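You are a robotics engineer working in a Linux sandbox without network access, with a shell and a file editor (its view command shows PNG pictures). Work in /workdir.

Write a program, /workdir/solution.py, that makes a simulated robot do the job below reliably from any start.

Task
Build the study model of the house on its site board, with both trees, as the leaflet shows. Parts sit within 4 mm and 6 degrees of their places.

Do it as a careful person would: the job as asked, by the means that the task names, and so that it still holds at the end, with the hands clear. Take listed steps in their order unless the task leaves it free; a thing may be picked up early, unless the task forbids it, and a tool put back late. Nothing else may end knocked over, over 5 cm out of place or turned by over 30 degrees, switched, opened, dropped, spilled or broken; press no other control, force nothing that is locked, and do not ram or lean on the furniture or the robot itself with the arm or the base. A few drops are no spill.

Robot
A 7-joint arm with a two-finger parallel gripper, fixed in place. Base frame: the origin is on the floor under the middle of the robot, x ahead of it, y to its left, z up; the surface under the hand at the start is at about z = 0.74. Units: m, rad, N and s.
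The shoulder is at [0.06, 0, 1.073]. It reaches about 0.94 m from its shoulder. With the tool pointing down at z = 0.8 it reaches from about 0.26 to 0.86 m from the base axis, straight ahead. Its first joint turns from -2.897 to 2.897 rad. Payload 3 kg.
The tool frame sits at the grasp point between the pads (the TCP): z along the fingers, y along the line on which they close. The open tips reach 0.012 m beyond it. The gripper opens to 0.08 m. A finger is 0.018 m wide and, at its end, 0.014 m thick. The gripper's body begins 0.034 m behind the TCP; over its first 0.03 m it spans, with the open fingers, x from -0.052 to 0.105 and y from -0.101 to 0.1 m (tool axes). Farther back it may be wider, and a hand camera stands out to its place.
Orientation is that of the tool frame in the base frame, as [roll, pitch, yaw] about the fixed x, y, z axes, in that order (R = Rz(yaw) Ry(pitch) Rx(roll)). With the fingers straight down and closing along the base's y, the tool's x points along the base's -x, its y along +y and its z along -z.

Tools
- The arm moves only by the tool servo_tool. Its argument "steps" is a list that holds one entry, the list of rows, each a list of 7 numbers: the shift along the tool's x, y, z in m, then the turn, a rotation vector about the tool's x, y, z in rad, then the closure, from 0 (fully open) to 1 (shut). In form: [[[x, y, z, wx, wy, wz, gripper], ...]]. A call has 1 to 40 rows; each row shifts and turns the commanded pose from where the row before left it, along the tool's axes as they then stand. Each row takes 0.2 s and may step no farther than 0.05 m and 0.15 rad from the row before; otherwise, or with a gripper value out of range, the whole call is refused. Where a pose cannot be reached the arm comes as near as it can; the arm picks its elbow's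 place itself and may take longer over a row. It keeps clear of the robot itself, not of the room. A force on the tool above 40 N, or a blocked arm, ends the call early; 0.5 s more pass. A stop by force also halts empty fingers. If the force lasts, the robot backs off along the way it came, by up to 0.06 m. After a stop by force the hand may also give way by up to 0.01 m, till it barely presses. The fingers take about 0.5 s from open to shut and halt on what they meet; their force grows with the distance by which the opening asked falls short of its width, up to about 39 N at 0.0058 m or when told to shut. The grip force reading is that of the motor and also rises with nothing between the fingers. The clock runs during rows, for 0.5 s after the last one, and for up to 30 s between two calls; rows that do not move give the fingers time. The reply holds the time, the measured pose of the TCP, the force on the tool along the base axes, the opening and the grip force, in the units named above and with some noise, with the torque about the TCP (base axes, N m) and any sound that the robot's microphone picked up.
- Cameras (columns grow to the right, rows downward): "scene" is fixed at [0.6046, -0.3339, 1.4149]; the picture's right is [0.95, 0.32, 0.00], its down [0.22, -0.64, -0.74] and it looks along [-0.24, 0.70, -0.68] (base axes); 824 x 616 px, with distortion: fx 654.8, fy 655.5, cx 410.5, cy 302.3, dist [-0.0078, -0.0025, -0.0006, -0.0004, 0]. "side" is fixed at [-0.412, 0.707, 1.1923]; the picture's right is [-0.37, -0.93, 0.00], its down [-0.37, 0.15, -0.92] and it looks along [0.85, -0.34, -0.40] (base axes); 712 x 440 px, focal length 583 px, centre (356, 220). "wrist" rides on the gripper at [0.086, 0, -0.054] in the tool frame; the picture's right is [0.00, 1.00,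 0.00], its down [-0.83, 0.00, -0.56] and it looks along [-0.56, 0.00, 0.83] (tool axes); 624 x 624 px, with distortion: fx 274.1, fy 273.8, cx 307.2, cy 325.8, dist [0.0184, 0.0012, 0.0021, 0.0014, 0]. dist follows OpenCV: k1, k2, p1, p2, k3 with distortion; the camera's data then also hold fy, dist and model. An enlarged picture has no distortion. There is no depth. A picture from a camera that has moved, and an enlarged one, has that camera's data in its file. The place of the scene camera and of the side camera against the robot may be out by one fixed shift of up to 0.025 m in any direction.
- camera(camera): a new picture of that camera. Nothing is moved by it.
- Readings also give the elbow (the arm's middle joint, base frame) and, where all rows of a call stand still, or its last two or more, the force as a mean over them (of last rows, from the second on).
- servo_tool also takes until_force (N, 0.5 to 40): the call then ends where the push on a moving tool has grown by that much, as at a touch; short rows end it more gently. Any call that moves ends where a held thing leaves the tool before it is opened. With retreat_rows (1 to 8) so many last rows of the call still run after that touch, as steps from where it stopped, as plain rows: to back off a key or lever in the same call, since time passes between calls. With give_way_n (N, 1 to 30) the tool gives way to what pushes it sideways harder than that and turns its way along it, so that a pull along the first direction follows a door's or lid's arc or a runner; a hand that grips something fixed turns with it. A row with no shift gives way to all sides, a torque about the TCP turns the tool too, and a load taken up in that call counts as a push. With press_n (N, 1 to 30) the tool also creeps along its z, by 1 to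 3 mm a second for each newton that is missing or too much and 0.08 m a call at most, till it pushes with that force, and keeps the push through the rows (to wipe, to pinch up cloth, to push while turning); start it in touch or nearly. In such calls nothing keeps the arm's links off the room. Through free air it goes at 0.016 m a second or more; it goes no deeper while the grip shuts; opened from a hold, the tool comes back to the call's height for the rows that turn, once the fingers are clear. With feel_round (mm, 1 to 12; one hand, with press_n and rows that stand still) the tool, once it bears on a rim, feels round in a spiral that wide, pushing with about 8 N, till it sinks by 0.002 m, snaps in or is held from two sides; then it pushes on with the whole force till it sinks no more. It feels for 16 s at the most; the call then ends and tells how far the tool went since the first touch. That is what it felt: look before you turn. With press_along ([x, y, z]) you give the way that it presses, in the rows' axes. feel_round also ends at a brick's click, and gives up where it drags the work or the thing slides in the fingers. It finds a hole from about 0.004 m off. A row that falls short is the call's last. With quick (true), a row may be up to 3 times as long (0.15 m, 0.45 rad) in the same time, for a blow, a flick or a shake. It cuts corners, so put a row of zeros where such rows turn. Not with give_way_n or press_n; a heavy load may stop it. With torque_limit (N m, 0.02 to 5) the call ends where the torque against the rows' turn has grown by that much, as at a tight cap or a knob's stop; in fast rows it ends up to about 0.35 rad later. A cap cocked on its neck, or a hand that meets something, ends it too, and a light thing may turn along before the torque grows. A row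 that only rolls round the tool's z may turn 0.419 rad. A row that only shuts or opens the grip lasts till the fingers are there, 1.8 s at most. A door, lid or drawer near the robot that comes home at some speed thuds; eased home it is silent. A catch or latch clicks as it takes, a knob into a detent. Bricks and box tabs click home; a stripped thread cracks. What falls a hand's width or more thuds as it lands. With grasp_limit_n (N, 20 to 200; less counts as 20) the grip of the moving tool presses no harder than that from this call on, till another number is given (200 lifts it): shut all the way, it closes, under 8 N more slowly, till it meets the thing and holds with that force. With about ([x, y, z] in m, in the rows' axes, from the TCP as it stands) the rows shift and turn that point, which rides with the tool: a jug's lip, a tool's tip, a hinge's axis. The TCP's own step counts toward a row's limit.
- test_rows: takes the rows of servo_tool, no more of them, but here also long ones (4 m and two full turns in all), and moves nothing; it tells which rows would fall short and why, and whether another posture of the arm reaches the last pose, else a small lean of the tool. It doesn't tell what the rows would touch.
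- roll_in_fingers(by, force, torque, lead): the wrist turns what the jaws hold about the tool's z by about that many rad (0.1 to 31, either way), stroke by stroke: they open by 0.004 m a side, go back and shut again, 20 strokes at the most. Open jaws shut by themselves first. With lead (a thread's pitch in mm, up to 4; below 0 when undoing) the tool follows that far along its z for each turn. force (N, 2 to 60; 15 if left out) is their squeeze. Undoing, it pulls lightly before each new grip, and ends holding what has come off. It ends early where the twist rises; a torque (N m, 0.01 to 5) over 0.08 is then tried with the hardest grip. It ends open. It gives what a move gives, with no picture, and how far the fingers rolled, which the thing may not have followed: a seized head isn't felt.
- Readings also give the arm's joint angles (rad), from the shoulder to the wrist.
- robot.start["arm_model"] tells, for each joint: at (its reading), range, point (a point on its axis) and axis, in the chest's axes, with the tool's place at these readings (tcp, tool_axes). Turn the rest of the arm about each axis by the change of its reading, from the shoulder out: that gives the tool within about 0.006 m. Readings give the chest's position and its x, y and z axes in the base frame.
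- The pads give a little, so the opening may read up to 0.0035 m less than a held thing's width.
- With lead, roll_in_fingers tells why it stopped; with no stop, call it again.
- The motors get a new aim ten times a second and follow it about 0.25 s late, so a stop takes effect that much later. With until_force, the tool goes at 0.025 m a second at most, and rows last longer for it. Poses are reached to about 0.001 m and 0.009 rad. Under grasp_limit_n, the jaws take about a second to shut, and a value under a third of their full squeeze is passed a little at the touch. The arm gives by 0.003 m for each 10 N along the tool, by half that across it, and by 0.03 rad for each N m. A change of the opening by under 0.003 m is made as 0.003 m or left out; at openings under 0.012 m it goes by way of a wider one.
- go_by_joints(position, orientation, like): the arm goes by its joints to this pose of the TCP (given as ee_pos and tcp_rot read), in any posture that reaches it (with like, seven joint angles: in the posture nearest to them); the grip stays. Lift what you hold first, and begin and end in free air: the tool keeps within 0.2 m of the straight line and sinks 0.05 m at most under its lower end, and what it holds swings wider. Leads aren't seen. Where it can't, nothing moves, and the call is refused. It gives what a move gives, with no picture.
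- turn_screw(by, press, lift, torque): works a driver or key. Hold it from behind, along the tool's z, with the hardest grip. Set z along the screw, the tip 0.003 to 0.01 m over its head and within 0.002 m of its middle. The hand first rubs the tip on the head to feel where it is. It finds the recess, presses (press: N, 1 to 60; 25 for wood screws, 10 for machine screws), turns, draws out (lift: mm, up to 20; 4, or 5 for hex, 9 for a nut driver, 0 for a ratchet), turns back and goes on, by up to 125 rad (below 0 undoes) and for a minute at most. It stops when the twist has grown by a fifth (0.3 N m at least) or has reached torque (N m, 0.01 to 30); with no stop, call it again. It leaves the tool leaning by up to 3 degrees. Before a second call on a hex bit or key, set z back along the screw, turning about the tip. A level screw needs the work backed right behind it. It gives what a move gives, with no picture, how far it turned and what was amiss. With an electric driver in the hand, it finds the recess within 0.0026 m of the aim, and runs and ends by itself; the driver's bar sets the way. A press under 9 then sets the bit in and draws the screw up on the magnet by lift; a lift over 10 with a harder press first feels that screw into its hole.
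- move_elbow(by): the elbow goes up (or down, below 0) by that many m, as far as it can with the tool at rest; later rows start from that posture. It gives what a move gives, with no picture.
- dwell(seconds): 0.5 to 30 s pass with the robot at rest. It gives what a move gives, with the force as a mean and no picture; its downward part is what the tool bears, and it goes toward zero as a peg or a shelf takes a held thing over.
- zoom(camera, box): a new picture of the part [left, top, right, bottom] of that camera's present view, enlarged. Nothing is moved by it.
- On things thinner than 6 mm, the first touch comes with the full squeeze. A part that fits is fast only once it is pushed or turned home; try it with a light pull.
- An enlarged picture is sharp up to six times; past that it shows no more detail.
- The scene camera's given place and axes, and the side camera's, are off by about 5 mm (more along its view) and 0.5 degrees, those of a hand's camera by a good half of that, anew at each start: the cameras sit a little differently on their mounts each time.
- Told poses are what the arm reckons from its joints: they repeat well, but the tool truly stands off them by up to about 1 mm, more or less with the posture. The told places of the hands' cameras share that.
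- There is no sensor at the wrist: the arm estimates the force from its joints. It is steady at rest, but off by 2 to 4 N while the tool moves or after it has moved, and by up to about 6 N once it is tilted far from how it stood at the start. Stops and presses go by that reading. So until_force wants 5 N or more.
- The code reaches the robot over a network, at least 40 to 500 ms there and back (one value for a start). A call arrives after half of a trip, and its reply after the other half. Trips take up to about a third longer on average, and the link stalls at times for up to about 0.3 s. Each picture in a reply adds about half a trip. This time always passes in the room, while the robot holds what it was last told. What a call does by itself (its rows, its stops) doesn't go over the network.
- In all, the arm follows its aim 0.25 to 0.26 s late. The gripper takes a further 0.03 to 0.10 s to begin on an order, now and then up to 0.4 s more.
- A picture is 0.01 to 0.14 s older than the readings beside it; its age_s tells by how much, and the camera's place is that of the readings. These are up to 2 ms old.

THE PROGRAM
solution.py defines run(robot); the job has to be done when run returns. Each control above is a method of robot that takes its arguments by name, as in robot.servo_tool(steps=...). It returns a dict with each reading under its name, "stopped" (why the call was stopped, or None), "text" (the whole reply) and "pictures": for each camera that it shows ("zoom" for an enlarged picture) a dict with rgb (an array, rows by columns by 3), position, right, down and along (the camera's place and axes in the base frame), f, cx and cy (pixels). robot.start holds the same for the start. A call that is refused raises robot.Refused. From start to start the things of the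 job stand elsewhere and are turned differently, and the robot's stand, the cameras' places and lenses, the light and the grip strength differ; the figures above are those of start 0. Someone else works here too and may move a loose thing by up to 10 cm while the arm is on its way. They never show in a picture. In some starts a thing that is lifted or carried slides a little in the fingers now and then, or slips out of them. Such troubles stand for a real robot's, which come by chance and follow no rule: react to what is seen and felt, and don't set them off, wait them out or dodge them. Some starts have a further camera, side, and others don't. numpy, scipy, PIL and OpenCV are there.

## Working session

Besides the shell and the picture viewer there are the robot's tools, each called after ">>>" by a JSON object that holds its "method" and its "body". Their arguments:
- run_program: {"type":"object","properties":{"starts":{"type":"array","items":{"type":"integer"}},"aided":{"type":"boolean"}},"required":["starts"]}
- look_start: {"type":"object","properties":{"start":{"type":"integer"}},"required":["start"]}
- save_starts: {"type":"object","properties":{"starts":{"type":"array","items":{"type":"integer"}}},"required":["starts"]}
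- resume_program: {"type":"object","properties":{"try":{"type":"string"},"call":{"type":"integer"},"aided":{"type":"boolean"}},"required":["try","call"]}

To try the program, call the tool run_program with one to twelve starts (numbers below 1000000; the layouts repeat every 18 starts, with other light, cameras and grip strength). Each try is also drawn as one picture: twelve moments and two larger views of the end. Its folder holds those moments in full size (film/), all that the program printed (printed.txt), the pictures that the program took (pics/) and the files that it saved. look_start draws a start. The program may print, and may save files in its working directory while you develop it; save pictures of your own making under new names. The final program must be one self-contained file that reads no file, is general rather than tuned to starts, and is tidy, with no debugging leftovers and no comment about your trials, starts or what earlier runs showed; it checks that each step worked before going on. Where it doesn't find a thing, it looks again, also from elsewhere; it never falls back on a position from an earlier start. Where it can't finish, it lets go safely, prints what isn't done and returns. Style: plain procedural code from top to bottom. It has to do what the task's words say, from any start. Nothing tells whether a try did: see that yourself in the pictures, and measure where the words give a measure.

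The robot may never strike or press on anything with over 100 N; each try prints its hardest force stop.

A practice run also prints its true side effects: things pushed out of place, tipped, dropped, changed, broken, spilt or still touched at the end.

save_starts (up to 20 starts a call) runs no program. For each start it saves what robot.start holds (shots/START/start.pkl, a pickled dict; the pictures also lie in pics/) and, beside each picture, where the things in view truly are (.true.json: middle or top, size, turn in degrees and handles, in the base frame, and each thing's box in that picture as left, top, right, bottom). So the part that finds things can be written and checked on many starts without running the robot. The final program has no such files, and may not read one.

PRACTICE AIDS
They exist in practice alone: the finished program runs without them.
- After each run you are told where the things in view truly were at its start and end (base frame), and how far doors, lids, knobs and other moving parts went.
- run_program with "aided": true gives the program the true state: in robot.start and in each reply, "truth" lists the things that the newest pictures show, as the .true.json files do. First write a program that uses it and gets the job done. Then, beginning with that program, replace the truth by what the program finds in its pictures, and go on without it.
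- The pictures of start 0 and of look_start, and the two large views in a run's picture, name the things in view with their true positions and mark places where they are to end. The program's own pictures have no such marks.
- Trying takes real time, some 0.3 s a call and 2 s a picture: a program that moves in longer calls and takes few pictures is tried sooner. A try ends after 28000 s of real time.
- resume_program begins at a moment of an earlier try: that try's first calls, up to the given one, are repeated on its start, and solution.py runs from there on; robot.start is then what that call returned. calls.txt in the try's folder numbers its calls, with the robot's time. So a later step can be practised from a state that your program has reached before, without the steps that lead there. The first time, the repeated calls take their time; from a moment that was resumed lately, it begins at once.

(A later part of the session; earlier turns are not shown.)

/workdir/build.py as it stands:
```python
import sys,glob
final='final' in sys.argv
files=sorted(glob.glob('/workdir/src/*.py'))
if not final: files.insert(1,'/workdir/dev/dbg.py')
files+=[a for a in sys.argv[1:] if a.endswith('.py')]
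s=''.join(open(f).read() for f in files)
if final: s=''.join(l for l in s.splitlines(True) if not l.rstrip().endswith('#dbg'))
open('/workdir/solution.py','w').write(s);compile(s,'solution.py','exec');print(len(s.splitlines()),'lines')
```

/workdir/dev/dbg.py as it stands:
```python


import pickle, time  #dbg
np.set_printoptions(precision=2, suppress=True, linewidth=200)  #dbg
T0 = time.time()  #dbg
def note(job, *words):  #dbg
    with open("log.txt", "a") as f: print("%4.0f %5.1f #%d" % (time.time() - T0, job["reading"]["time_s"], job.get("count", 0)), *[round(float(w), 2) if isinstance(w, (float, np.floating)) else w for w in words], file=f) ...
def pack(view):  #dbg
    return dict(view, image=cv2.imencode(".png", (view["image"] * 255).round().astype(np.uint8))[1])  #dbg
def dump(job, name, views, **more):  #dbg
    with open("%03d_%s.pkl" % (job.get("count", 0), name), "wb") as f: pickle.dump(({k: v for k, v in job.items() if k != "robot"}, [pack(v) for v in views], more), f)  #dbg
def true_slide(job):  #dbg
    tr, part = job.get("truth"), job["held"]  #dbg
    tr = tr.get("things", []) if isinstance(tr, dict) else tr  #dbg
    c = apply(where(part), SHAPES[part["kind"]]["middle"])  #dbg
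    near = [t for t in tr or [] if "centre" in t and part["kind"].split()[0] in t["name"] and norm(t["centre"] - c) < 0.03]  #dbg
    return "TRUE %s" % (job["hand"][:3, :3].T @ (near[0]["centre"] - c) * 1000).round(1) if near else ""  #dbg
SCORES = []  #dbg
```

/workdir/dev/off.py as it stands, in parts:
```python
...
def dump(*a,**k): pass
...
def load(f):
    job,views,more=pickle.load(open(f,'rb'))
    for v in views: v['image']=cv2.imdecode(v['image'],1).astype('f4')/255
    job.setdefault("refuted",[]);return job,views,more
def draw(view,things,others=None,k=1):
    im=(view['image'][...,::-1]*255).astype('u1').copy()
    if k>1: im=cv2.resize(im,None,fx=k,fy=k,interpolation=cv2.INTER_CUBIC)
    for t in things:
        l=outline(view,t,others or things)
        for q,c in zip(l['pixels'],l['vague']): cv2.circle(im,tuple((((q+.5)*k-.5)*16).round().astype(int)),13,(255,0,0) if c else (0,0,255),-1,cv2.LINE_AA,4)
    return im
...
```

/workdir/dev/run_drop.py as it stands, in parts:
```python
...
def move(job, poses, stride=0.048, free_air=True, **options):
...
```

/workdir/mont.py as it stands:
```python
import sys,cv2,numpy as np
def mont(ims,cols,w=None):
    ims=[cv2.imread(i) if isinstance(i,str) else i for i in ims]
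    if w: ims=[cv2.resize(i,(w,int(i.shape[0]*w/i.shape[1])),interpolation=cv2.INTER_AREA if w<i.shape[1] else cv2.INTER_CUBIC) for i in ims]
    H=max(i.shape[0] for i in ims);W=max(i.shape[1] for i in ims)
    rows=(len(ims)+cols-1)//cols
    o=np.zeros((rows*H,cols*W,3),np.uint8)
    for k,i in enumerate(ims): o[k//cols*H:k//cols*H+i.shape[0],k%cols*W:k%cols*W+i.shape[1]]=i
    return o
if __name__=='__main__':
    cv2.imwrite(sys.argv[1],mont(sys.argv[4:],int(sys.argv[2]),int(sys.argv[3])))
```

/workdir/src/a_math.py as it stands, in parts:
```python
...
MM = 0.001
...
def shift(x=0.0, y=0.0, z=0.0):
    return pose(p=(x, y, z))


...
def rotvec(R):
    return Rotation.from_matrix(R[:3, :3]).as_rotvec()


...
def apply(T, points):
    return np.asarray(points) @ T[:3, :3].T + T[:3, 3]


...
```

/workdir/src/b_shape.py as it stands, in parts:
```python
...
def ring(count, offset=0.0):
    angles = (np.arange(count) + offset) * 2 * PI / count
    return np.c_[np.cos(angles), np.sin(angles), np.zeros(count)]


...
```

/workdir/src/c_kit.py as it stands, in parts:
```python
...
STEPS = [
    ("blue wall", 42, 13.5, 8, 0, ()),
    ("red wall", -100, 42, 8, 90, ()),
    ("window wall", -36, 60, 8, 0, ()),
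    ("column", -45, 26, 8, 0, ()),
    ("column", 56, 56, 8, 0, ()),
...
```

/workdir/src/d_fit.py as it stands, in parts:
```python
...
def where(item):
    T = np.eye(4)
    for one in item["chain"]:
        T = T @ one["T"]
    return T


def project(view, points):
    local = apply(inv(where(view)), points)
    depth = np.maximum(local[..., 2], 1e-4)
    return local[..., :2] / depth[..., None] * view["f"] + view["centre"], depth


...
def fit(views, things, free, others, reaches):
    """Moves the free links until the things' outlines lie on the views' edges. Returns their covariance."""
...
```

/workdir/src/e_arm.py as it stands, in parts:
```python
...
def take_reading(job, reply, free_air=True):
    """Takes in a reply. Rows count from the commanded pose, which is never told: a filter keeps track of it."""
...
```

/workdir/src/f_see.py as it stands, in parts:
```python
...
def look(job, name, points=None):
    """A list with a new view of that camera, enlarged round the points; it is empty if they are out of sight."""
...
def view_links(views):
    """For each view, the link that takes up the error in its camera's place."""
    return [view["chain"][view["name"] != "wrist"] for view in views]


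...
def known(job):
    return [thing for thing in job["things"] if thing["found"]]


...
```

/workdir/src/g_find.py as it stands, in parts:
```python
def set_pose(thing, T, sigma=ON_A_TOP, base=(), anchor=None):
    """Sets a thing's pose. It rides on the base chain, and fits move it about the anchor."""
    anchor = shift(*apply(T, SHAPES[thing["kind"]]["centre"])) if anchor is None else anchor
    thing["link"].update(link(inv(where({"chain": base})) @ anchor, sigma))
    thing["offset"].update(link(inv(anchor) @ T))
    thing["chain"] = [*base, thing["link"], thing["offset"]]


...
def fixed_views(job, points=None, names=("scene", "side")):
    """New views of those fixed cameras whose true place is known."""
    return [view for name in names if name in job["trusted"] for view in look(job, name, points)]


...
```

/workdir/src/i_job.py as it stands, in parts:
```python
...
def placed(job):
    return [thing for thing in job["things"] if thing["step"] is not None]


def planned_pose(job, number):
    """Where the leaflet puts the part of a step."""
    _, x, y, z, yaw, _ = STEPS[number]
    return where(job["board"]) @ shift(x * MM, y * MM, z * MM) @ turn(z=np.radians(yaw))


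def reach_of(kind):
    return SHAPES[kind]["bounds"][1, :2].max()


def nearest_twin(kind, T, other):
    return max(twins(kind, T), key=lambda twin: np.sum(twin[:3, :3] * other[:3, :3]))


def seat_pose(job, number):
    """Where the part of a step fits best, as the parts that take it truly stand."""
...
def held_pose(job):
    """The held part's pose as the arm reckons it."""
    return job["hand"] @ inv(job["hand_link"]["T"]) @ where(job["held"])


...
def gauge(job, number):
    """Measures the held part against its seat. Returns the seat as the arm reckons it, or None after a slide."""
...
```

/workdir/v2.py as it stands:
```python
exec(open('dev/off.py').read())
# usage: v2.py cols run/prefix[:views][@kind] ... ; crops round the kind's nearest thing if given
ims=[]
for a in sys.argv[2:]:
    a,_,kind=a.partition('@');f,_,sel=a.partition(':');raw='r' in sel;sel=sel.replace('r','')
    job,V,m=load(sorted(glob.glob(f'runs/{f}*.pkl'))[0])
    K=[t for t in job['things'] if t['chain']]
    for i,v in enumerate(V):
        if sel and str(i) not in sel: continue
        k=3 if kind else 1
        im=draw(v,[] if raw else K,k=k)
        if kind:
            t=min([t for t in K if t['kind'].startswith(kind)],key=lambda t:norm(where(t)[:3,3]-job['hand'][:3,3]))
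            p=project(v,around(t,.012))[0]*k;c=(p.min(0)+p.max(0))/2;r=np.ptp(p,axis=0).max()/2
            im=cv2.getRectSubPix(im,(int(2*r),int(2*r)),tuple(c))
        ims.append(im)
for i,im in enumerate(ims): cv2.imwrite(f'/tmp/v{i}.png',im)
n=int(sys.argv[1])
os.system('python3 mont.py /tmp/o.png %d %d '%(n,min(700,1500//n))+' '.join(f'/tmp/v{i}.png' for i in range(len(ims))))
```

View /tmp/o.png

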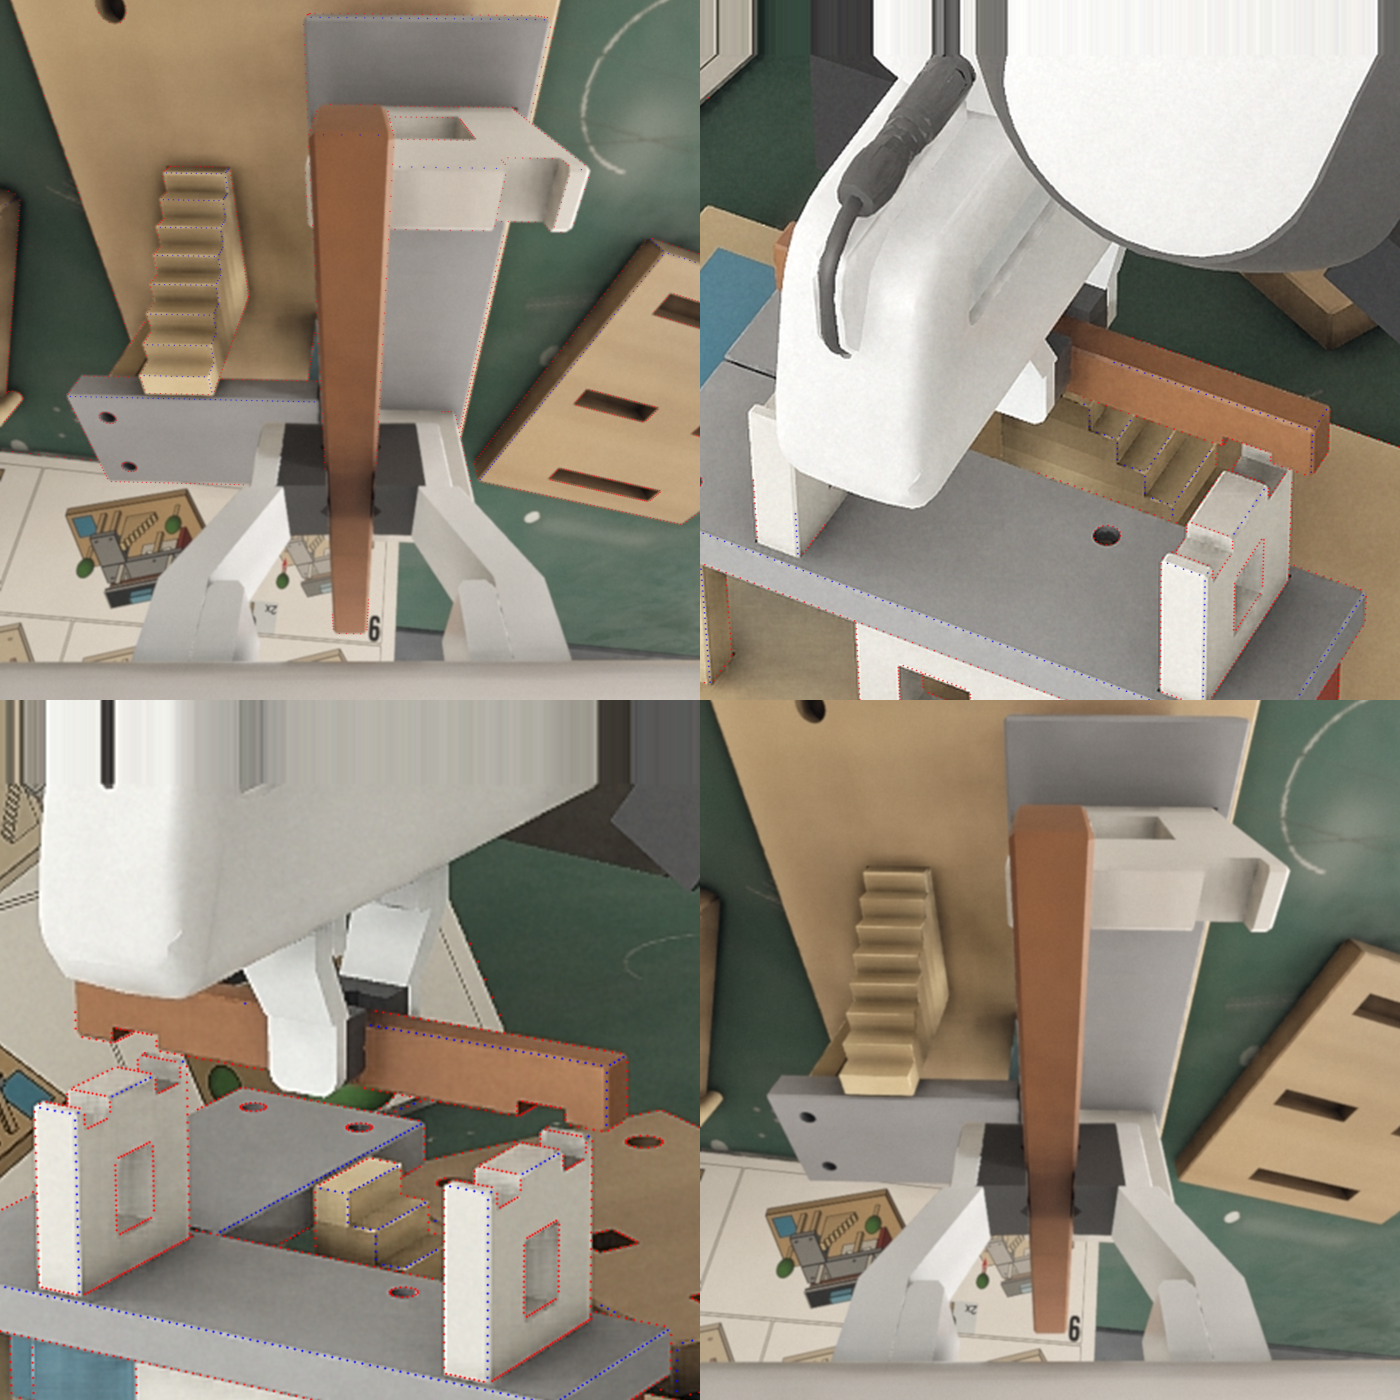

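```bash
cd /workdir; cat > t24.py <<'EOF'
exec(open('dev/off.py').read())
import re
# wall offsets (board frame) at each beam attempt
for r in sys.argv[1:]:
  for d in sorted(glob.glob(f'runs/{r}*')):
    log=open(d+'/log.txt').read()
    for f in sorted(glob.glob(d+'/*gauge.pkl')):
        job,V,m=pickle.load(open(f,'rb'));n=m['number']
        if n not in (12,13): continue
        job,V,m=load(f)
        part,board=job['held'],job['board'];c=job['count']
        res=re.findall(r'#%d (lower|BLOCKED) \S+ left (\S+)'%c,log)
        if not res: continue
        free=[part["link"], board["link"]] + view_links(V)
        S=sorted([t for t in placed(job) if t['step'] in (8,10,11)],key=lambda t:t['step'])
        for t in S: set_pose(t,where(t),(.7*MM,.7*MM,0,0,0,.5*MM/reach_of(t['kind'])),board['chain'])
        fit(V, [part, board] + placed(job), free+[t['link'] for t in S], known(job), (2.5,1.5, 1,1))
        y=STEPS[n][2]*MM;o=[]
        for t in S:
            p=np.array([STEPS[t['step']][1]*MM,y,.124]);N=nearest_twin(t['kind'],planned_pose(job,t['step']),where(t))
            o.append((apply(inv(where(board))@where(t)@inv(N)@where(board),p)-p)[:2]*1000)
        print(d[-2:],c,n,len(V),res[0][0][0],res[0][1],'| slab',o[0],'w10',o[1]-o[0],'w11',o[2]-o[0],'spacing %.2f'%(o[2]-o[1])[0])
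EOF
(OMP_NUM_THREADS=1 python3 t24.py 032_start3 032_start40 > /tmp/1 & OMP_NUM_THREADS=1 python3 t24.py 032_start41 032_start46 032_start47 > /tmp/2; wait); cat /tmp/1 /tmp/2 | tr -s ' '
```

```text
36 183 12 3 B 3.51 | slab [-0.55 -0.3 ] w10 [ 0.28 -0. ] w11 [ 0.39 -0.5 ] spacing 0.12
36 190 12 3 B 3.78 | slab [-0.46 -0.38] w10 [0.29 0.24] w11 [0.44 0.04] spacing 0.15
36 193 12 3 l 0.1 | slab [-0.38 -0.4 ] w10 [0.19 0.16] w11 [ 0.26 -0.04] spacing 0.07
36 204 13 3 l 0.08 | slab [-0.36 -0.34] w10 [ 0.38 -0.08] w11 [ 0.33 -0.5 ] spacing -0.05
38 194 12 3 B 3.01 | slab [-0.3 0.97] w10 [-0.16 0.31] w11 [-0.26 0.37] spacing -0.10
38 204 12 3 B 4.78 | slab [-0.21 0.99] w10 [-0.27 0.44] w11 [-0.17 0.28] spacing 0.10
38 213 12 3 l 1.19 | slab [-0.25 1.03] w10 [-0.31 0.42] w11 [-0.16 0.3 ] spacing 0.15
38 224 12 3 B 4.14 | slab [-0.22 1.11] w10 [-0.35 0.1 ] w11 [-0.21 0.06] spacing 0.14
38 227 12 3 B 3.4 | slab [-0.13 1.1 ] w10 [-0.42 0.2 ] w11 [-0.13 -0.01] spacing 0.29
38 230 12 3 l -1.16 | slab [-0.21 1.17] w10 [-0.33 0.18] w11 [-0.23 0.18] spacing 0.10
38 241 13 3 B 2.98 | slab [-0.02 1.16] w10 [-0.37 0.2 ] w11 [-0.07 0.11] spacing 0.30
38 248 13 3 B 4.26 | slab [-0.11 1.17] w10 [-0.51 0.33] w11 [-0.23 0.41] spacing 0.27
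38 251 13 3 B 4.31 | slab [-0.06 1.2 ] w10 [-0.3 0.47] w11 [-0.27 0.41] spacing 0.03
38 254 13 3 B 4.82 | slab [-0.04 1.21] w10 [-0.19 0.51] w11 [-0.18 0.46] spacing 0.02
38 257 13 3 l 0.12 | slab [-0.06 1.19] w10 [-0.2 0.46] w11 [-0.26 0.46] spacing -0.06
40 180 12 3 B 4.55 | slab [-0.77 0.77] w10 [-0. 0.25] w11 [0.09 0.51] spacing 0.09
40 198 12 3 B 3.21 | slab [-0.86 0.87] w10 [-0.05 0.36] w11 [0.21 0.61] spacing 0.27
40 201 12 3 B 3.38 | slab [-0.84 0.91] w10 [-0.03 0.25] w11 [-0.03 0.2 ] spacing -0.00
40 204 12 3 B 2.83 | slab [-0.85 0.99] w10 [-0.15 0.23] w11 [-0.07 0.11] spacing 0.08
40 207 12 3 B 3.18 | slab [-0.81 0.99] w10 [-0.24 0.22] w11 [-0.08 0.17] spacing 0.15
40 210 12 3 B 2.99 | slab [-0.96 1.08] w10 [-0.33 0.29] w11 [0.02 0.04] spacing 0.35
40 219 12 3 B 3.09 | slab [-1.02 1.07] w10 [-0.35 0.27] w11 [-0.08 -0.47] spacing 0.27
40 226 12 3 l -0.24 | slab [-1.09 1.09] w10 [-0.3 0.2] w11 [-0.09 -0.32] spacing 0.21
40 246 13 3 l -0.23 | slab [-0.88 1.13] w10 [-0.25 0.13] w11 [-0.29 -0.25] spacing -0.05
41 179 12 3 B 1.88 | slab [-0.11 0.81] w10 [-0.14 0.67] w11 [ 0.44 -0.29] spacing 0.58
41 189 12 3 B 4.88 | slab [-0.13 0.73] w10 [0.05 0.67] w11 [ 0.58 -0.44] spacing 0.52
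41 192 12 3 B 4.78 | slab [-0.16 0.81] w10 [0.19 0.78] w11 [ 0.63 -0.44] spacing 0.44
41 195 12 3 B 10.93 | slab [-0.08 0.87] w10 [0.18 0.78] w11 [ 0.39 -0.17] spacing 0.21
41 198 12 3 B 5.08 | slab [-0.04 0.89] w10 [0.15 0.77] w11 [ 0.33 -0.15] spacing 0.18
41 201 12 3 B 4.98 | slab [-0.14 0.92] w10 [0.15 0.75] w11 [0.21 0.04] spacing 0.06
41 215 12 3 B 2.52 | slab [-0.15 1.03] w10 [0.21 0.74] w11 [0.26 0.05] spacing 0.06
41 222 12 3 B 2.47 | slab [-0.06 0.89] w10 [0.2 0.58] w11 [ 0.12 -0.15] spacing -0.08
41 225 12 3 l -0.23 | slab [-0.26 1.01] w10 [-0.03 0.69] w11 [0.28 0.12] spacing 0.31
41 236 13 3 l 0.23 | slab [0.2 0.9] w10 [-0.2 0.77] w11 [-0.32 0.39] spacing -0.11
46 177 12 3 B 2.25 | slab [-0.31 -0.36] w10 [-0.33 -0.14] w11 [-0.06 0.51] spacing 0.26
46 184 12 3 B 4.12 | slab [-0.17 -0.34] w10 [-0.08 -0.03] w11 [-0.17 0.63] spacing -0.09
46 187 12 3 B 4.26 | slab [-0.21 -0.32] w10 [-0.02 -0.01] w11 [-0.18 0.62] spacing -0.16
46 190 12 3 B 4.1 | slab [-0.15 -0.3 ] w10 [ 0.29 -0.14] w11 [-0.09 0.54] spacing -0.38
46 193 12 3 B 4.73 | slab [-0.13 -0.33] w10 [ 0.33 -0.08] w11 [-0.04 0.57] spacing -0.38
46 196 12 3 B 4.08 | slab [-0.12 -0.3 ] w10 [ 0.32 -0.05] w11 [0.14 0.62] spacing -0.19
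46 205 12 3 B 3.96 | slab [-0.11 -0.24] w10 [ 0.29 -0.04] w11 [0.08 0.59] spacing -0.21
46 212 12 3 B 4.74 | slab [-0.09 -0.24] w10 [ 0.32 -0.02] w11 [0.14 0.58] spacing -0.18
46 215 12 3 B 4.37 | slab [-0.09 -0.21] w10 [ 0.33 -0.01] w11 [0.2 0.55] spacing -0.13
46 218 12 3 l 0.13 | slab [-0.12 -0.19] w10 [ 0.28 -0.14] w11 [0.11 0.55] spacing -0.16
46 229 13 3 l -0.63 | slab [-0.12 -0.19] w10 [-0.18 -0.12] w11 [0.22 0.15] spacing 0.39
47 190 12 3 B 4.23 | slab [-0.43 0.14] w10 [ 0.34 -0.16] w11 [ 0.21 -0.41] spacing -0.13
47 197 12 3 B 2.35 | slab [-0.43 0.16] w10 [ 0.45 -0.08] w11 [ 0.24 -0.46] spacing -0.21
47 200 12 3 B 3.78 | slab [-0.36 0.21] w10 [ 0.48 -0.05] w11 [ 0.16 -0.46] spacing -0.32
47 203 12 3 B 3.46 | slab [-0.25 0.18] w10 [ 0.46 -0.11] w11 [ 0.35 -0.48] spacing -0.12
47 206 12 3 l -0.5 | slab [-0.38 0.33] w10 [ 0.5 -0.1] w11 [0.31 0.36] spacing -0.19
47 222 13 3 B 4.17 | slab [-0.36 0.37] w10 [ 0.36 -0.04] w11 [0.35 0.35] spacing -0.01
47 229 13 3 l -0.28 | slab [-0.34 0.34] w10 [ 0.53 -0.1 ] w11 [0.33 0.23] spacing -0.20
```

```bash
cd /workdir; cat > /tmp/a.py <<'EOF'
exec(open('dev/off.py').read())
ims=[]
for f in ['032_start46/187','032_start40/201','032_start47/197']:
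    job,V,m=load(f'runs/{f}_gauge.pkl');part,board=job['held'],job['board']
    free=[part["link"], board["link"]] + view_links(V)
    S=sorted([t for t in placed(job) if t['step'] in (8,10,11)],key=lambda t:t['step'])
    for t in S: set_pose(t,where(t),(.7*MM,.7*MM,0,0,0,.5*MM/reach_of(t['kind'])),board['chain'])
    fit(V, [part, board] + placed(job), free+[t['link'] for t in S], known(job), (2.5,1.5, 1,1))
    v=V[0];c=project(v,apply(job['hand'],[.062,0,.02]))[0];k=5
    print(v['f'],v['size'])
    for K in (known(job),[]):
        ims.append(cv2.getRectSubPix(draw(v,K,k=k),(1100,1100),tuple(c*k)))
for i,im in enumerate(ims[::2]+ims[1::2]): cv2.imwrite(f'/tmp/v{i}.png',im)
os.system('python3 mont.py /tmp/o.png 3 560 '+' '.join(f'/tmp/v{i}.png' for i in range(len(ims))))
EOF
python3 /tmp/a.py; grep -h -A14 '"roof beam"' shots/0/pics/000_scene.true.json | head -3 | cut -c1-100; python3 -c "
import json
for t in json.load(open('/workdir/shots/0/pics/000_scene.true.json'))['things']: print(t['name'],t['size'],end='; ')"
```

```text
397.2 (624, 624)
407.3 (624, 624)
405.8 (624, 624)
{"time_s": 0.0, "things": [{"name": "site board", "centre": [0.411, 0.438, 0.749], "size": [0.28, 0.
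site board [0.28, 0.19, 0.018]; window wall [0.08, 0.012, 0.064]; red wall [0.048, 0.012, 0.064]; blue wall [0.048, 0.012, 0.064]; model column [0.012, 0.012, 0.073]; model column [0.012, 0.012, 0.073]; model column [0.012, 0.012, 0.073]; model column [0.012, 0.012, 0.073]; model staircase [0.066, 0.026, 0.076]; long floor slab [0.18, 0.056, 0.012]; terrace slab [0.056, 0.098, 0.012]; notched wall [0.048, 0.012, 0.052]; notched wall [0.048, 0.012, 0.052]; roof beam [0.144, 0.01, 0.016]; roof beam [0.144, 0.01, 0.016]; roof slab [0.156, 0.056, 0.034]; 
```

View /tmp/o.png

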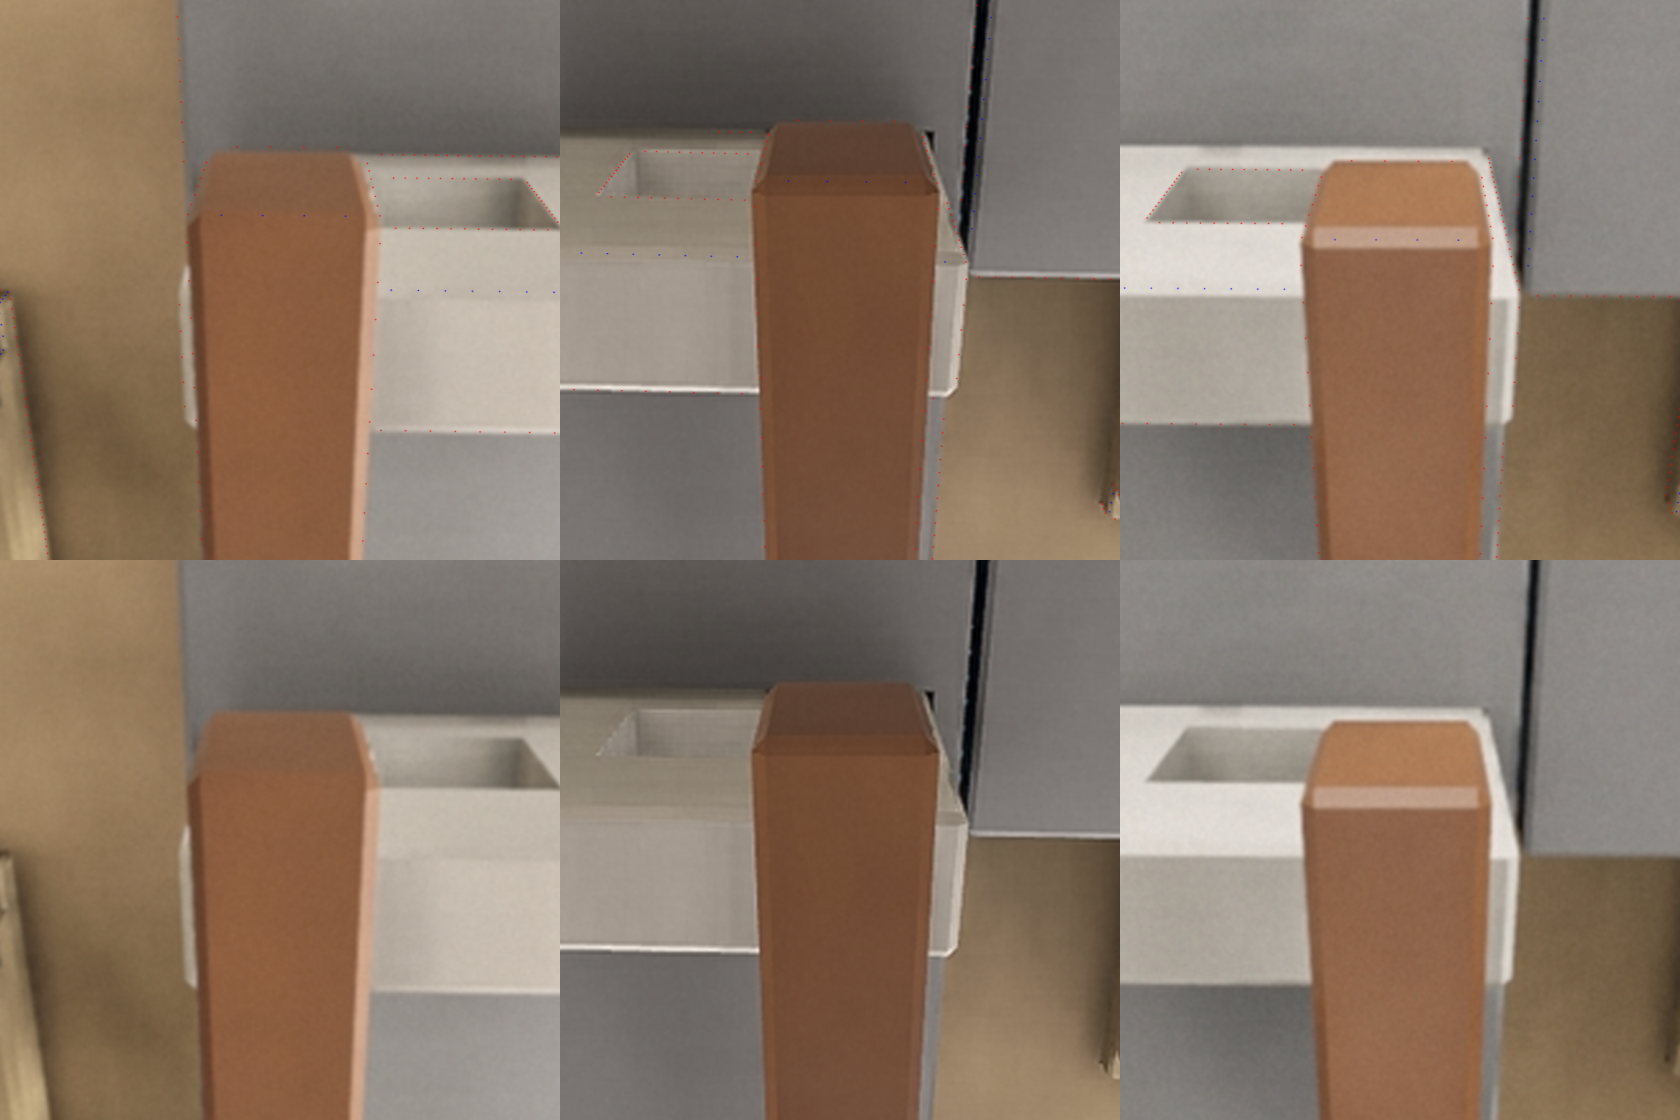

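```bash
cd /workdir; cat > t25.py <<'EOF'
exec(open('dev/off.py').read())
import re
for r in sys.argv[1:]:
  for d in sorted(glob.glob(f'runs/{r}*')):
    k=0
    for line in open(d+'/log.txt'):
        w=line.split()
        if '===' in w: n=int(w[5]);k=0
        if w[3]=='settle': res=np.array(line.split('[')[1].split(']')[0].split(),float)
        if w[3] in('lower','BLOCKED') and n in (12,13) and float(w[4])>10:
            job,V,m=pickle.load(open('%s/%03d_gauge.pkl'%(d,int(w[2][1:])),'rb'))
            off=([np.zeros(3)]*2+list(.5*ring(4)@where(job['board'])[:3,:3].T))[k];k+=1
            tr=np.array([x.split(':')[1].split(',') for x in w[7:] if ':' in x],float);left=float(w[4])-tr[:,2]
            i=np.argmin(np.abs(left-5));e=off+res[:2]@job['axes']-tr[i]*[1,1,0];R=job['hand'][:3,:3]
            print(d[-2:],w[2],n,w[3][0],w[6],'tool xy',(e@R)[:2],'yaw',res[2],'| depth',w[4],'lefts',left[-4:].round(1))
EOF
python3 t25.py 032 | tr -s ' '
```

```text
36 #183 12 B 3.51 tool xy [ 0.53 -0.02] yaw 0.08 | depth 15.11 lefts [6.7 5.2 3.7 3.5]
36 #190 12 B 3.78 tool xy [ 0.17 -0.14] yaw -0.01 | depth 14.28 lefts [8.1 6.9 4.4 3.8]
36 #193 12 l 0.1 tool xy [-0.34 0.11] yaw 0.04 | depth 15.2 lefts [4.5 2.6 0.2 0.1]
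36 #204 13 l 0.08 tool xy [-0.66 -0.09] yaw 0.01 | depth 14.68 lefts [5. 3.5 1.1 0.1]
38 #194 12 B 3.01 tool xy [0.17 0.17] yaw -0.12 | depth 15.01 lefts [7. 5.1 3.9 3. ]
38 #204 12 B 4.78 tool xy [-0.42 -0.63] yaw -0.09 | depth 14.68 lefts [8.6 6.1 4.8 4.8]
38 #213 12 l 1.19 tool xy [0.89 0.18] yaw 0.1 | depth 12.39 lefts [4.1 2.1 1.4 1.2]
38 #224 12 B 4.14 tool xy [ 0.58 -0.67] yaw -0.08 | depth 17.66 lefts [8.2 6.4 5. 4.2]
38 #227 12 B 3.4 tool xy [-0.52 -0.35] yaw -0.05 | depth 15.8 lefts [6.5 4.4 3.7 3.4]
38 #230 12 l -1.16 tool xy [-0.23 0.34] yaw -0.04 | depth 13.84 lefts [ 5.9 3.1 0.5 -1.2]
38 #241 13 B 2.98 tool xy [ 0.2 -0.15] yaw 0.1 | depth 15.28 lefts [7. 4.5 3.4 3. ]
38 #248 13 B 4.26 tool xy [0.41 0.16] yaw 0.05 | depth 14.86 lefts [8.7 6.3 5. 4.3]
38 #251 13 B 4.31 tool xy [-0.52 0.09] yaw -0.06 | depth 15.41 lefts [9.3 7. 4.6 4.3]
38 #254 13 B 4.82 tool xy [-0.01 0.67] yaw -0.07 | depth 15.42 lefts [8.5 6.5 5.1 4.8]
38 #257 13 l 0.12 tool xy [ 0.2 -0.09] yaw -0.06 | depth 15.52 lefts [5.3 2.8 0.5 0.1]
40 #180 12 B 4.55 tool xy [ 0.03 -0.09] yaw -0.04 | depth 15.75 lefts [9.6 7.4 5.2 4.6]
40 #198 12 B 3.21 tool xy [ 0.03 -0.22] yaw -0.03 | depth 14.71 lefts [6.7 4.2 3.4 3.2]
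40 #201 12 B 3.38 tool xy [ 0.38 -0.29] yaw 0.08 | depth 15.28 lefts [6.7 4.3 3.5 3.4]
40 #204 12 B 2.83 tool xy [-0.47 -0.78] yaw 0.05 | depth 15.23 lefts [6.5 4.2 3. 2.8]
40 #207 12 B 3.18 tool xy [-0.57 -0.07] yaw -0.01 | depth 15.18 lefts [6.9 4.5 3.7 3.2]
40 #210 12 B 2.99 tool xy [-0.1 0.39] yaw 0.06 | depth 15.29 lefts [6.3 5.1 3.4 3. ]
40 #219 12 B 3.09 tool xy [-0.34 0.01] yaw -0.01 | depth 13.99 lefts [8.1 5.6 3.7 3.1]
40 #226 12 l -0.24 tool xy [ 0.05 -0.39] yaw -0.05 | depth 15.36 lefts [ 4.2 1.8 0.5 -0.2]
40 #246 13 l -0.23 tool xy [-0.11 0.02] yaw 0.07 | depth 14.57 lefts [ 4.8 3.5 1.1 -0.2]
41 #179 12 B 1.88 tool xy [0.12 0.27] yaw -0.11 | depth 14.78 lefts [7. 5. 3.7 1.9]
41 #189 12 B 4.88 tool xy [-0.02 0.06] yaw 0.14 | depth 15.18 lefts [9.5 7.2 5.7 4.9]
41 #192 12 B 4.78 tool xy [ 0.59 -0.56] yaw -0.0 | depth 14.88 lefts [9.4 7.3 5.8 4.8]
41 #195 12 B 10.93 tool xy [ 0.48 -1.3 ] yaw 0.05 | depth 15.13 lefts [10.9]
41 #198 12 B 5.08 tool xy [-0.1 -0.72] yaw -0.04 | depth 14.48 lefts [9.1 7.3 5.6 5.1]
41 #201 12 B 4.98 tool xy [0.23 0.46] yaw 0.08 | depth 15.18 lefts [9.7 7.2 5.2 5. ]
41 #215 12 B 2.52 tool xy [ 0.11 -0.04] yaw 0.01 | depth 15.22 lefts [7. 4.9 3.7 2.5]
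41 #222 12 B 2.47 tool xy [-0.14 -0.01] yaw 0.02 | depth 15.27 lefts [6.7 4.4 3.8 2.5]
41 #225 12 l -0.23 tool xy [ 0.69 -0.26] yaw -0.04 | depth 14.97 lefts [ 4.8 2.4 1.1 -0.2]
41 #236 13 l 0.23 tool xy [ 0.28 -0.28] yaw 0.07 | depth 15.63 lefts [4.7 3.1 0.7 0.2]
46 #177 12 B 2.25 tool xy [-0.04 -0.02] yaw -0.11 | depth 15.05 lefts [6.2 4.4 3.2 2.2]
46 #184 12 B 4.12 tool xy [ 0.25 -0.24] yaw 0.09 | depth 14.92 lefts [8.2 6.9 4.7 4.1]
46 #187 12 B 4.26 tool xy [-0.65 -0.38] yaw 0.04 | depth 14.86 lefts [8.7 6.2 4.7 4.3]
46 #190 12 B 4.1 tool xy [-0.23 0.44] yaw 0.02 | depth 14.6 lefts [8.8 6.7 4.7 4.1]
46 #193 12 B 4.73 tool xy [ 0.28 -0.36] yaw 0.05 | depth 15.13 lefts [8.7 6.5 4.9 4.7]
46 #196 12 B 4.08 tool xy [-0.57 -0.75] yaw 0.01 | depth 14.88 lefts [8.4 6.6 4.6 4.1]
46 #205 12 B 3.96 tool xy [-0.21 -0.06] yaw 0.1 | depth 14.46 lefts [9.5 7.2 5. 4. ]
46 #212 12 B 4.74 tool xy [-0.35 -0.21] yaw 0.1 | depth 15.24 lefts [8.9 6.5 5.1 4.7]
46 #215 12 B 4.37 tool xy [-0.59 -0.07] yaw -0.13 | depth 15.17 lefts [8.9 6.9 4.9 4.4]
46 #218 12 l 0.13 tool xy [-0.17 0.38] yaw -0.04 | depth 14.63 lefts [4.4 2. 0.2 0.1]
46 #229 13 l -0.63 tool xy [-0.16 -0.01] yaw 0.03 | depth 13.57 lefts [ 5.7 3.1 0.6 -0.6]
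47 #190 12 B 4.23 tool xy [0.22 0.43] yaw -0.09 | depth 15.33 lefts [9.2 6.7 4.7 4.2]
47 #197 12 B 2.35 tool xy [-0.24 0.13] yaw -0.03 | depth 16.35 lefts [7.5 4.6 3.5 2.4]
47 #200 12 B 3.78 tool xy [0.33 0.06] yaw 0.03 | depth 15.78 lefts [7.1 5.2 3.9 3.8]
47 #203 12 B 3.46 tool xy [-0.13 -0.15] yaw -0.04 | depth 15.96 lefts [7.4 4.9 4.1 3.5]
47 #206 12 l -0.5 tool xy [-0.57 0.23] yaw -0.12 | depth 16.0 lefts [ 4.8 2.3 0. -0.5]
47 #222 13 B 4.17 tool xy [-0.03 -0.25] yaw 0.0 | depth 14.57 lefts [8.9 7.4 5. 4.2]
47 #229 13 l -0.28 tool xy [-0.09 -0.16] yaw -0.04 | depth 15.42 lefts [ 4.8 2.2 0.7 -0.3]
```

```bash
cd /workdir; ls dev; tail -32 runs/028_start45/solution.py; ./callof 032_start41 "#179 (gauge|BLOCKED)"; ./callof 032_start46 "#(177|184) (gauge|BLOCKED)"; ./callof 032_start40 "#(198) (gauge|BLOCKED)"
```

```text
basic.py
cyc.py
dbg.py
ed.py
geo.py
geo0.pkl
geo1.pkl
lab0.pkl
lab1.pkl
lab10.pkl
lab13.pkl
lab15.pkl
lab17.pkl
lab2.pkl
lab3.pkl
lab4.pkl
lab5.pkl
lab7.pkl
lab8.pkl
layouts.py
off.py
rect.py
run_cyc.py
run_drop.py
run_survey.py
import numpy as np
def run(robot):
    p0=np.array(robot.start["ee_pos"])
    r=robot.servo_tool(steps=[[[0,0,0,0,0,0,1]]*2],press_n=6,feel_round=2)
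    print((np.array(r["ee_pos"])-p0)*1000, r["time_s"]-robot.start["time_s"], r["stopped"]); print([l for l in r["text"].splitlines() if not l.startswith(("chest","joint","elbow","tcp"))])
    robot.zoom(camera="wrist",box=[160,160,460,460])
032_start41 #179 gauge [ 0.26 -0.43 15.02 -5.9 -1.37 -> 601 636.9 s servo_tool;
032_start41 #179 BLOCKED 14.78 left 1.88 4.0:-0.2,0. -> 626 666.2 s servo_tool;
032_start46 #177 gauge [ 0.34 0.91 15.3 -0.7 2.94 -8 -> 593 920.5 s servo_tool;
032_start46 #177 BLOCKED 15.05 left 2.25 4.0:0.1,0.4 -> 616 957.3 s servo_tool;
032_start46 #184 gauge [ 1. -0.06 14.9 2. -1.43 3.94 -> 628 975.3 s servo_tool;
032_start46 #184 BLOCKED 14.92 left 4.12 4.0:0.1,0.2 -> 640 993.4 s servo_tool;
032_start40 #198 gauge [ 0.45 -0.83 15.65 -6.09 -3.6 -> 633 664.0 s servo_tool;
032_start40 #198 BLOCKED 14.71 left 3.21 4.0:0.0,0.1 -> 648 680.0 s servo_tool;
```

```bash
cd /workdir; cat > dev/x_common.py <<'EOF'

def restore(robot, f):
    job, _, m = pickle.load(open("/workdir/runs/" + f + ".pkl", "rb"))
    job["robot"] = robot
    first = pickle.load(open("/workdir/shots/%s/start.pkl" % f.split("/")[0].split("start")[1], "rb"))
    now = dict(robot.start); robot.start["pictures"] = first["pictures"]
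    now["stopped"] = None
    take_reading(job, now, False)
    job["aim"] = job["hand"].copy()
    return job, m
def state(job, seat):
    r = job["reading"]; R = job["hand"][:3, :3]
    return "left %.1f xy %s yaw %.2f pitch %.1f F %s T %s" % ((held_pose(job)[2, 3] - seat[2, 3]) * 1000, ((held_pose(job)[:3, 3] - seat[:3, 3]) @ R)[:2] * 1000, rotvec(held_pose(job) @ inv(seat))[2] * 55, (rotvec(held_pose(job) @ inv(seat)) @ R)[1] * 55, (np.array(r["contact_force"]) @ R).round(1), np.array(r["wrist_torque"]) @ R)
def closeups(job, name):
    views = []
    for x in (0.055, -0.055):
        pts = apply(held_pose(job), [x, 0, 0.004] + 0.02 * ring(8))
        views += fixed_views(job, pts)
    views += look(job, "wrist", apply(job["hand"], [0.055, 0, 0.01] + 0.022 * ring(8)))
    dump(job, name, views)
EOF
cat > /tmp/x.py <<'EOF'
def run(robot):
    job, m = restore(robot, "032_start41/179_gauge")
    seat = nearest_twin("beam", seat_pose(job, 12), held_pose(job))
    print(state(job, seat)); closeups(job, "a")
    job["aim"] = shift(z=-1.7 * MM) @ job["aim"]
    for k in range(4):
        move(job, [shift(z=-1.2 * MM) @ job["aim"]], free_air=False); print(state(job, seat))
    closeups(job, "b")
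EOF
python3 build.py dev/x_common.py /tmp/x.py
```

```text
1905 lines
```

>>> {"method": "save_starts", "body": {"starts": [36,38,40,41,46,47]}}

```text
shots/36: start.pkl, pics/000_scene.true.json, pics/000_wrist.true.json, pics/000_side.true.json
shots/38: start.pkl, pics/000_scene.true.json, pics/000_wrist.true.json, pics/000_side.true.json
shots/40: start.pkl, pics/000_scene.true.json, pics/000_wrist.true.json, pics/000_side.true.json
shots/41: start.pkl, pics/000_scene.true.json, pics/000_wrist.true.json, pics/000_side.true.json
shots/46: start.pkl, pics/000_scene.true.json, pics/000_wrist.true.json, pics/000_side.true.json
shots/47: start.pkl, pics/000_scene.true.json, pics/000_wrist.true.json, pics/000_side.true.json
```

>>> {"method": "resume_program", "body": {"try": "032_start41", "call": 626, "aided": true}}

```text
start 41: the program ran to its end; ended at 671 s after 14 calls; force stops 0; side effects: am beam0 is still touched; picture: runs/034_start41/film.png
truly, at the start (base frame, m): site board middle [0.495, -0.032, 0.749], turned -95.0 degrees; window wall middle [0.607, 0.253, 0.778], turned -105.0 degrees; red wall middle [0.55, 0.313, 0.778], turned -105.0 degrees; blue wall middle [0.461, 0.25, 0.778], turned -105.0 degrees; model column middle [0.482, -0.282, 0.782], turned -88.0 degrees; model column middle [0.484, -0.332, 0.782], turned -88.0 degrees; model column middle [0.537, -0.279, 0.782], turned -88.0 degrees; model column middle [0.539, -0.329, 0.782], turned -88.0 degrees; model staircase middle [0.694, -0.381, 0.778], turned -6.0 degrees; long floor slab middle [0.407, -0.361, 0.746], turned -92.0 degrees; terrace slab middle [0.328, 0.235, 0.746], turned 164.0 degrees; notched wall middle [0.528, 0.232, 0.772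], turned -105.0 degrees; notched wall middle [0.483, 0.331, 0.772], turned -105.0 degrees; roof beam middle [0.329, -0.01, 0.748], turned 95.0 degrees; roof beam middle [0.285, -0.041, 0.748], turned 98.0 degrees; roof slab middle [0.314, -0.304, 0.757], turned 105.0 degrees
truly, at the end (base frame, m): site board middle [0.495, -0.032, 0.749], turned -95.0 degrees; window wall middle [0.558, -0.001, 0.78], turned -95.0 degrees; red wall middle [0.545, 0.065, 0.78], turned 175.0 degrees; blue wall middle [0.505, -0.075, 0.78], turned -95.0 degrees; model column middle [0.525, 0.011, 0.784], turned -95.0 degrees; model column middle [0.421, -0.052, 0.784], turned 174.0 degrees; model column middle [0.546, -0.092, 0.784], turned 176.0 degrees; model column middle [0.419, -0.084, 0.784], turned 86.0 degrees; model staircase middle [0.457, -0.007, 0.786], turned -95.0 degrees; long floor slab middle [0.54, -0.015, 0.818], turned -95.0 degrees; terrace slab middle [0.456, -0.07, 0.818], turned -94.0 degrees; notched wall middle [0.545, 0.049, 0.843], turned 175.0 degrees; notched wall middle [0.536, -0.06, 0.843], turned 175.0 degrees; roof beam middle [0.526, -0.004, 0.869], turned 85.0 degrees; roof beam middle [0.285, -0.041, 0.748], turned 98.0 degrees; roof slab middle [0.314, -0.304, 0.757], turned 105.0 degrees
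left 1.4 xy [-1.04  0.25] yaw -0.12 pitch -0.4 F [ 0.  -0.5 -4.8] T [-0.1  -0.16 -0.13]
left 1.3 xy [-0.65  0.25] yaw -0.12 pitch -0.5 F [-0.  -0.3 -7.8] T [-0.07 -0.17 -0.18]
left 1.2 xy [-1.    0.68] yaw -0.12 pitch -0.4 F [  0.1  -1.5 -10.9] T [ 0.02 -0.27 -0.09]
left 1.1 xy [-0.79  0.78] yaw -0.12 pitch -0.4 F [ -0.1  -1.4 -13.5] T [ 0.02 -0.22 -0.1 ]
left 1.0 xy [-0.55  1.16] yaw -0.12 pitch -0.4 F [ -0.1  -1.8 -16.2] T [ 0.02 -0.21 -0.12]
```

```bash
cd /workdir; ls runs/034_start41; python3 v2.py 4 034_start41/184_a:0123r 034_start41/189_b:0123r
```

```text
184_a.pkl
189_b.pkl
calls.txt
film
film.png
pics
printed.txt
solution.py
```

View /tmp/o.png

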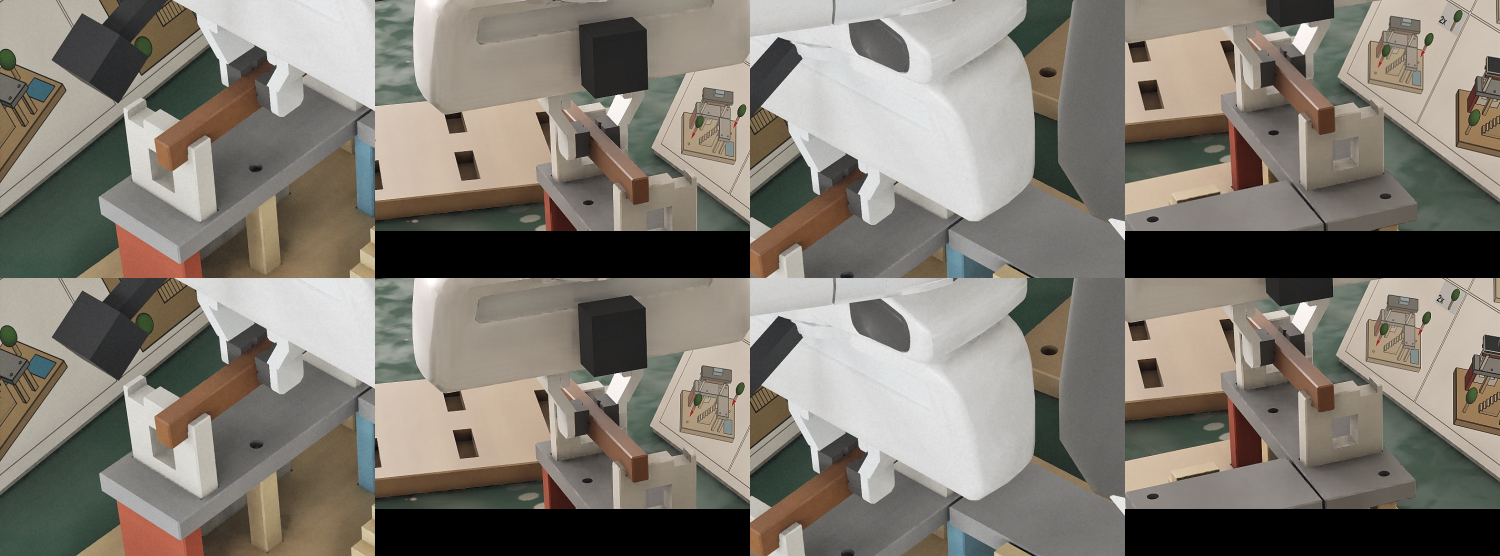

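```bash
cd /workdir; cat > /tmp/x.py <<'EOF'
def run(robot):
    job, m = restore(robot, "032_start41/179_gauge")
    seat = nearest_twin("beam", seat_pose(job, 12), held_pose(job))
    print(state(job, seat))
    job["aim"] = a = shift(z=-1.7 * MM) @ job["aim"]
    for x in (1.3, -1.3, 2.5, -2.5, 4, -4, 0):
        move(job, [a @ shift(x * MM)], free_air=False); print(x, state(job, seat))
        if held_pose(job)[2, 3] - seat[2, 3] < 0.3 * MM: break
EOF
python3 build.py dev/x_common.py /tmp/x.py
```

```text
1905 lines
```

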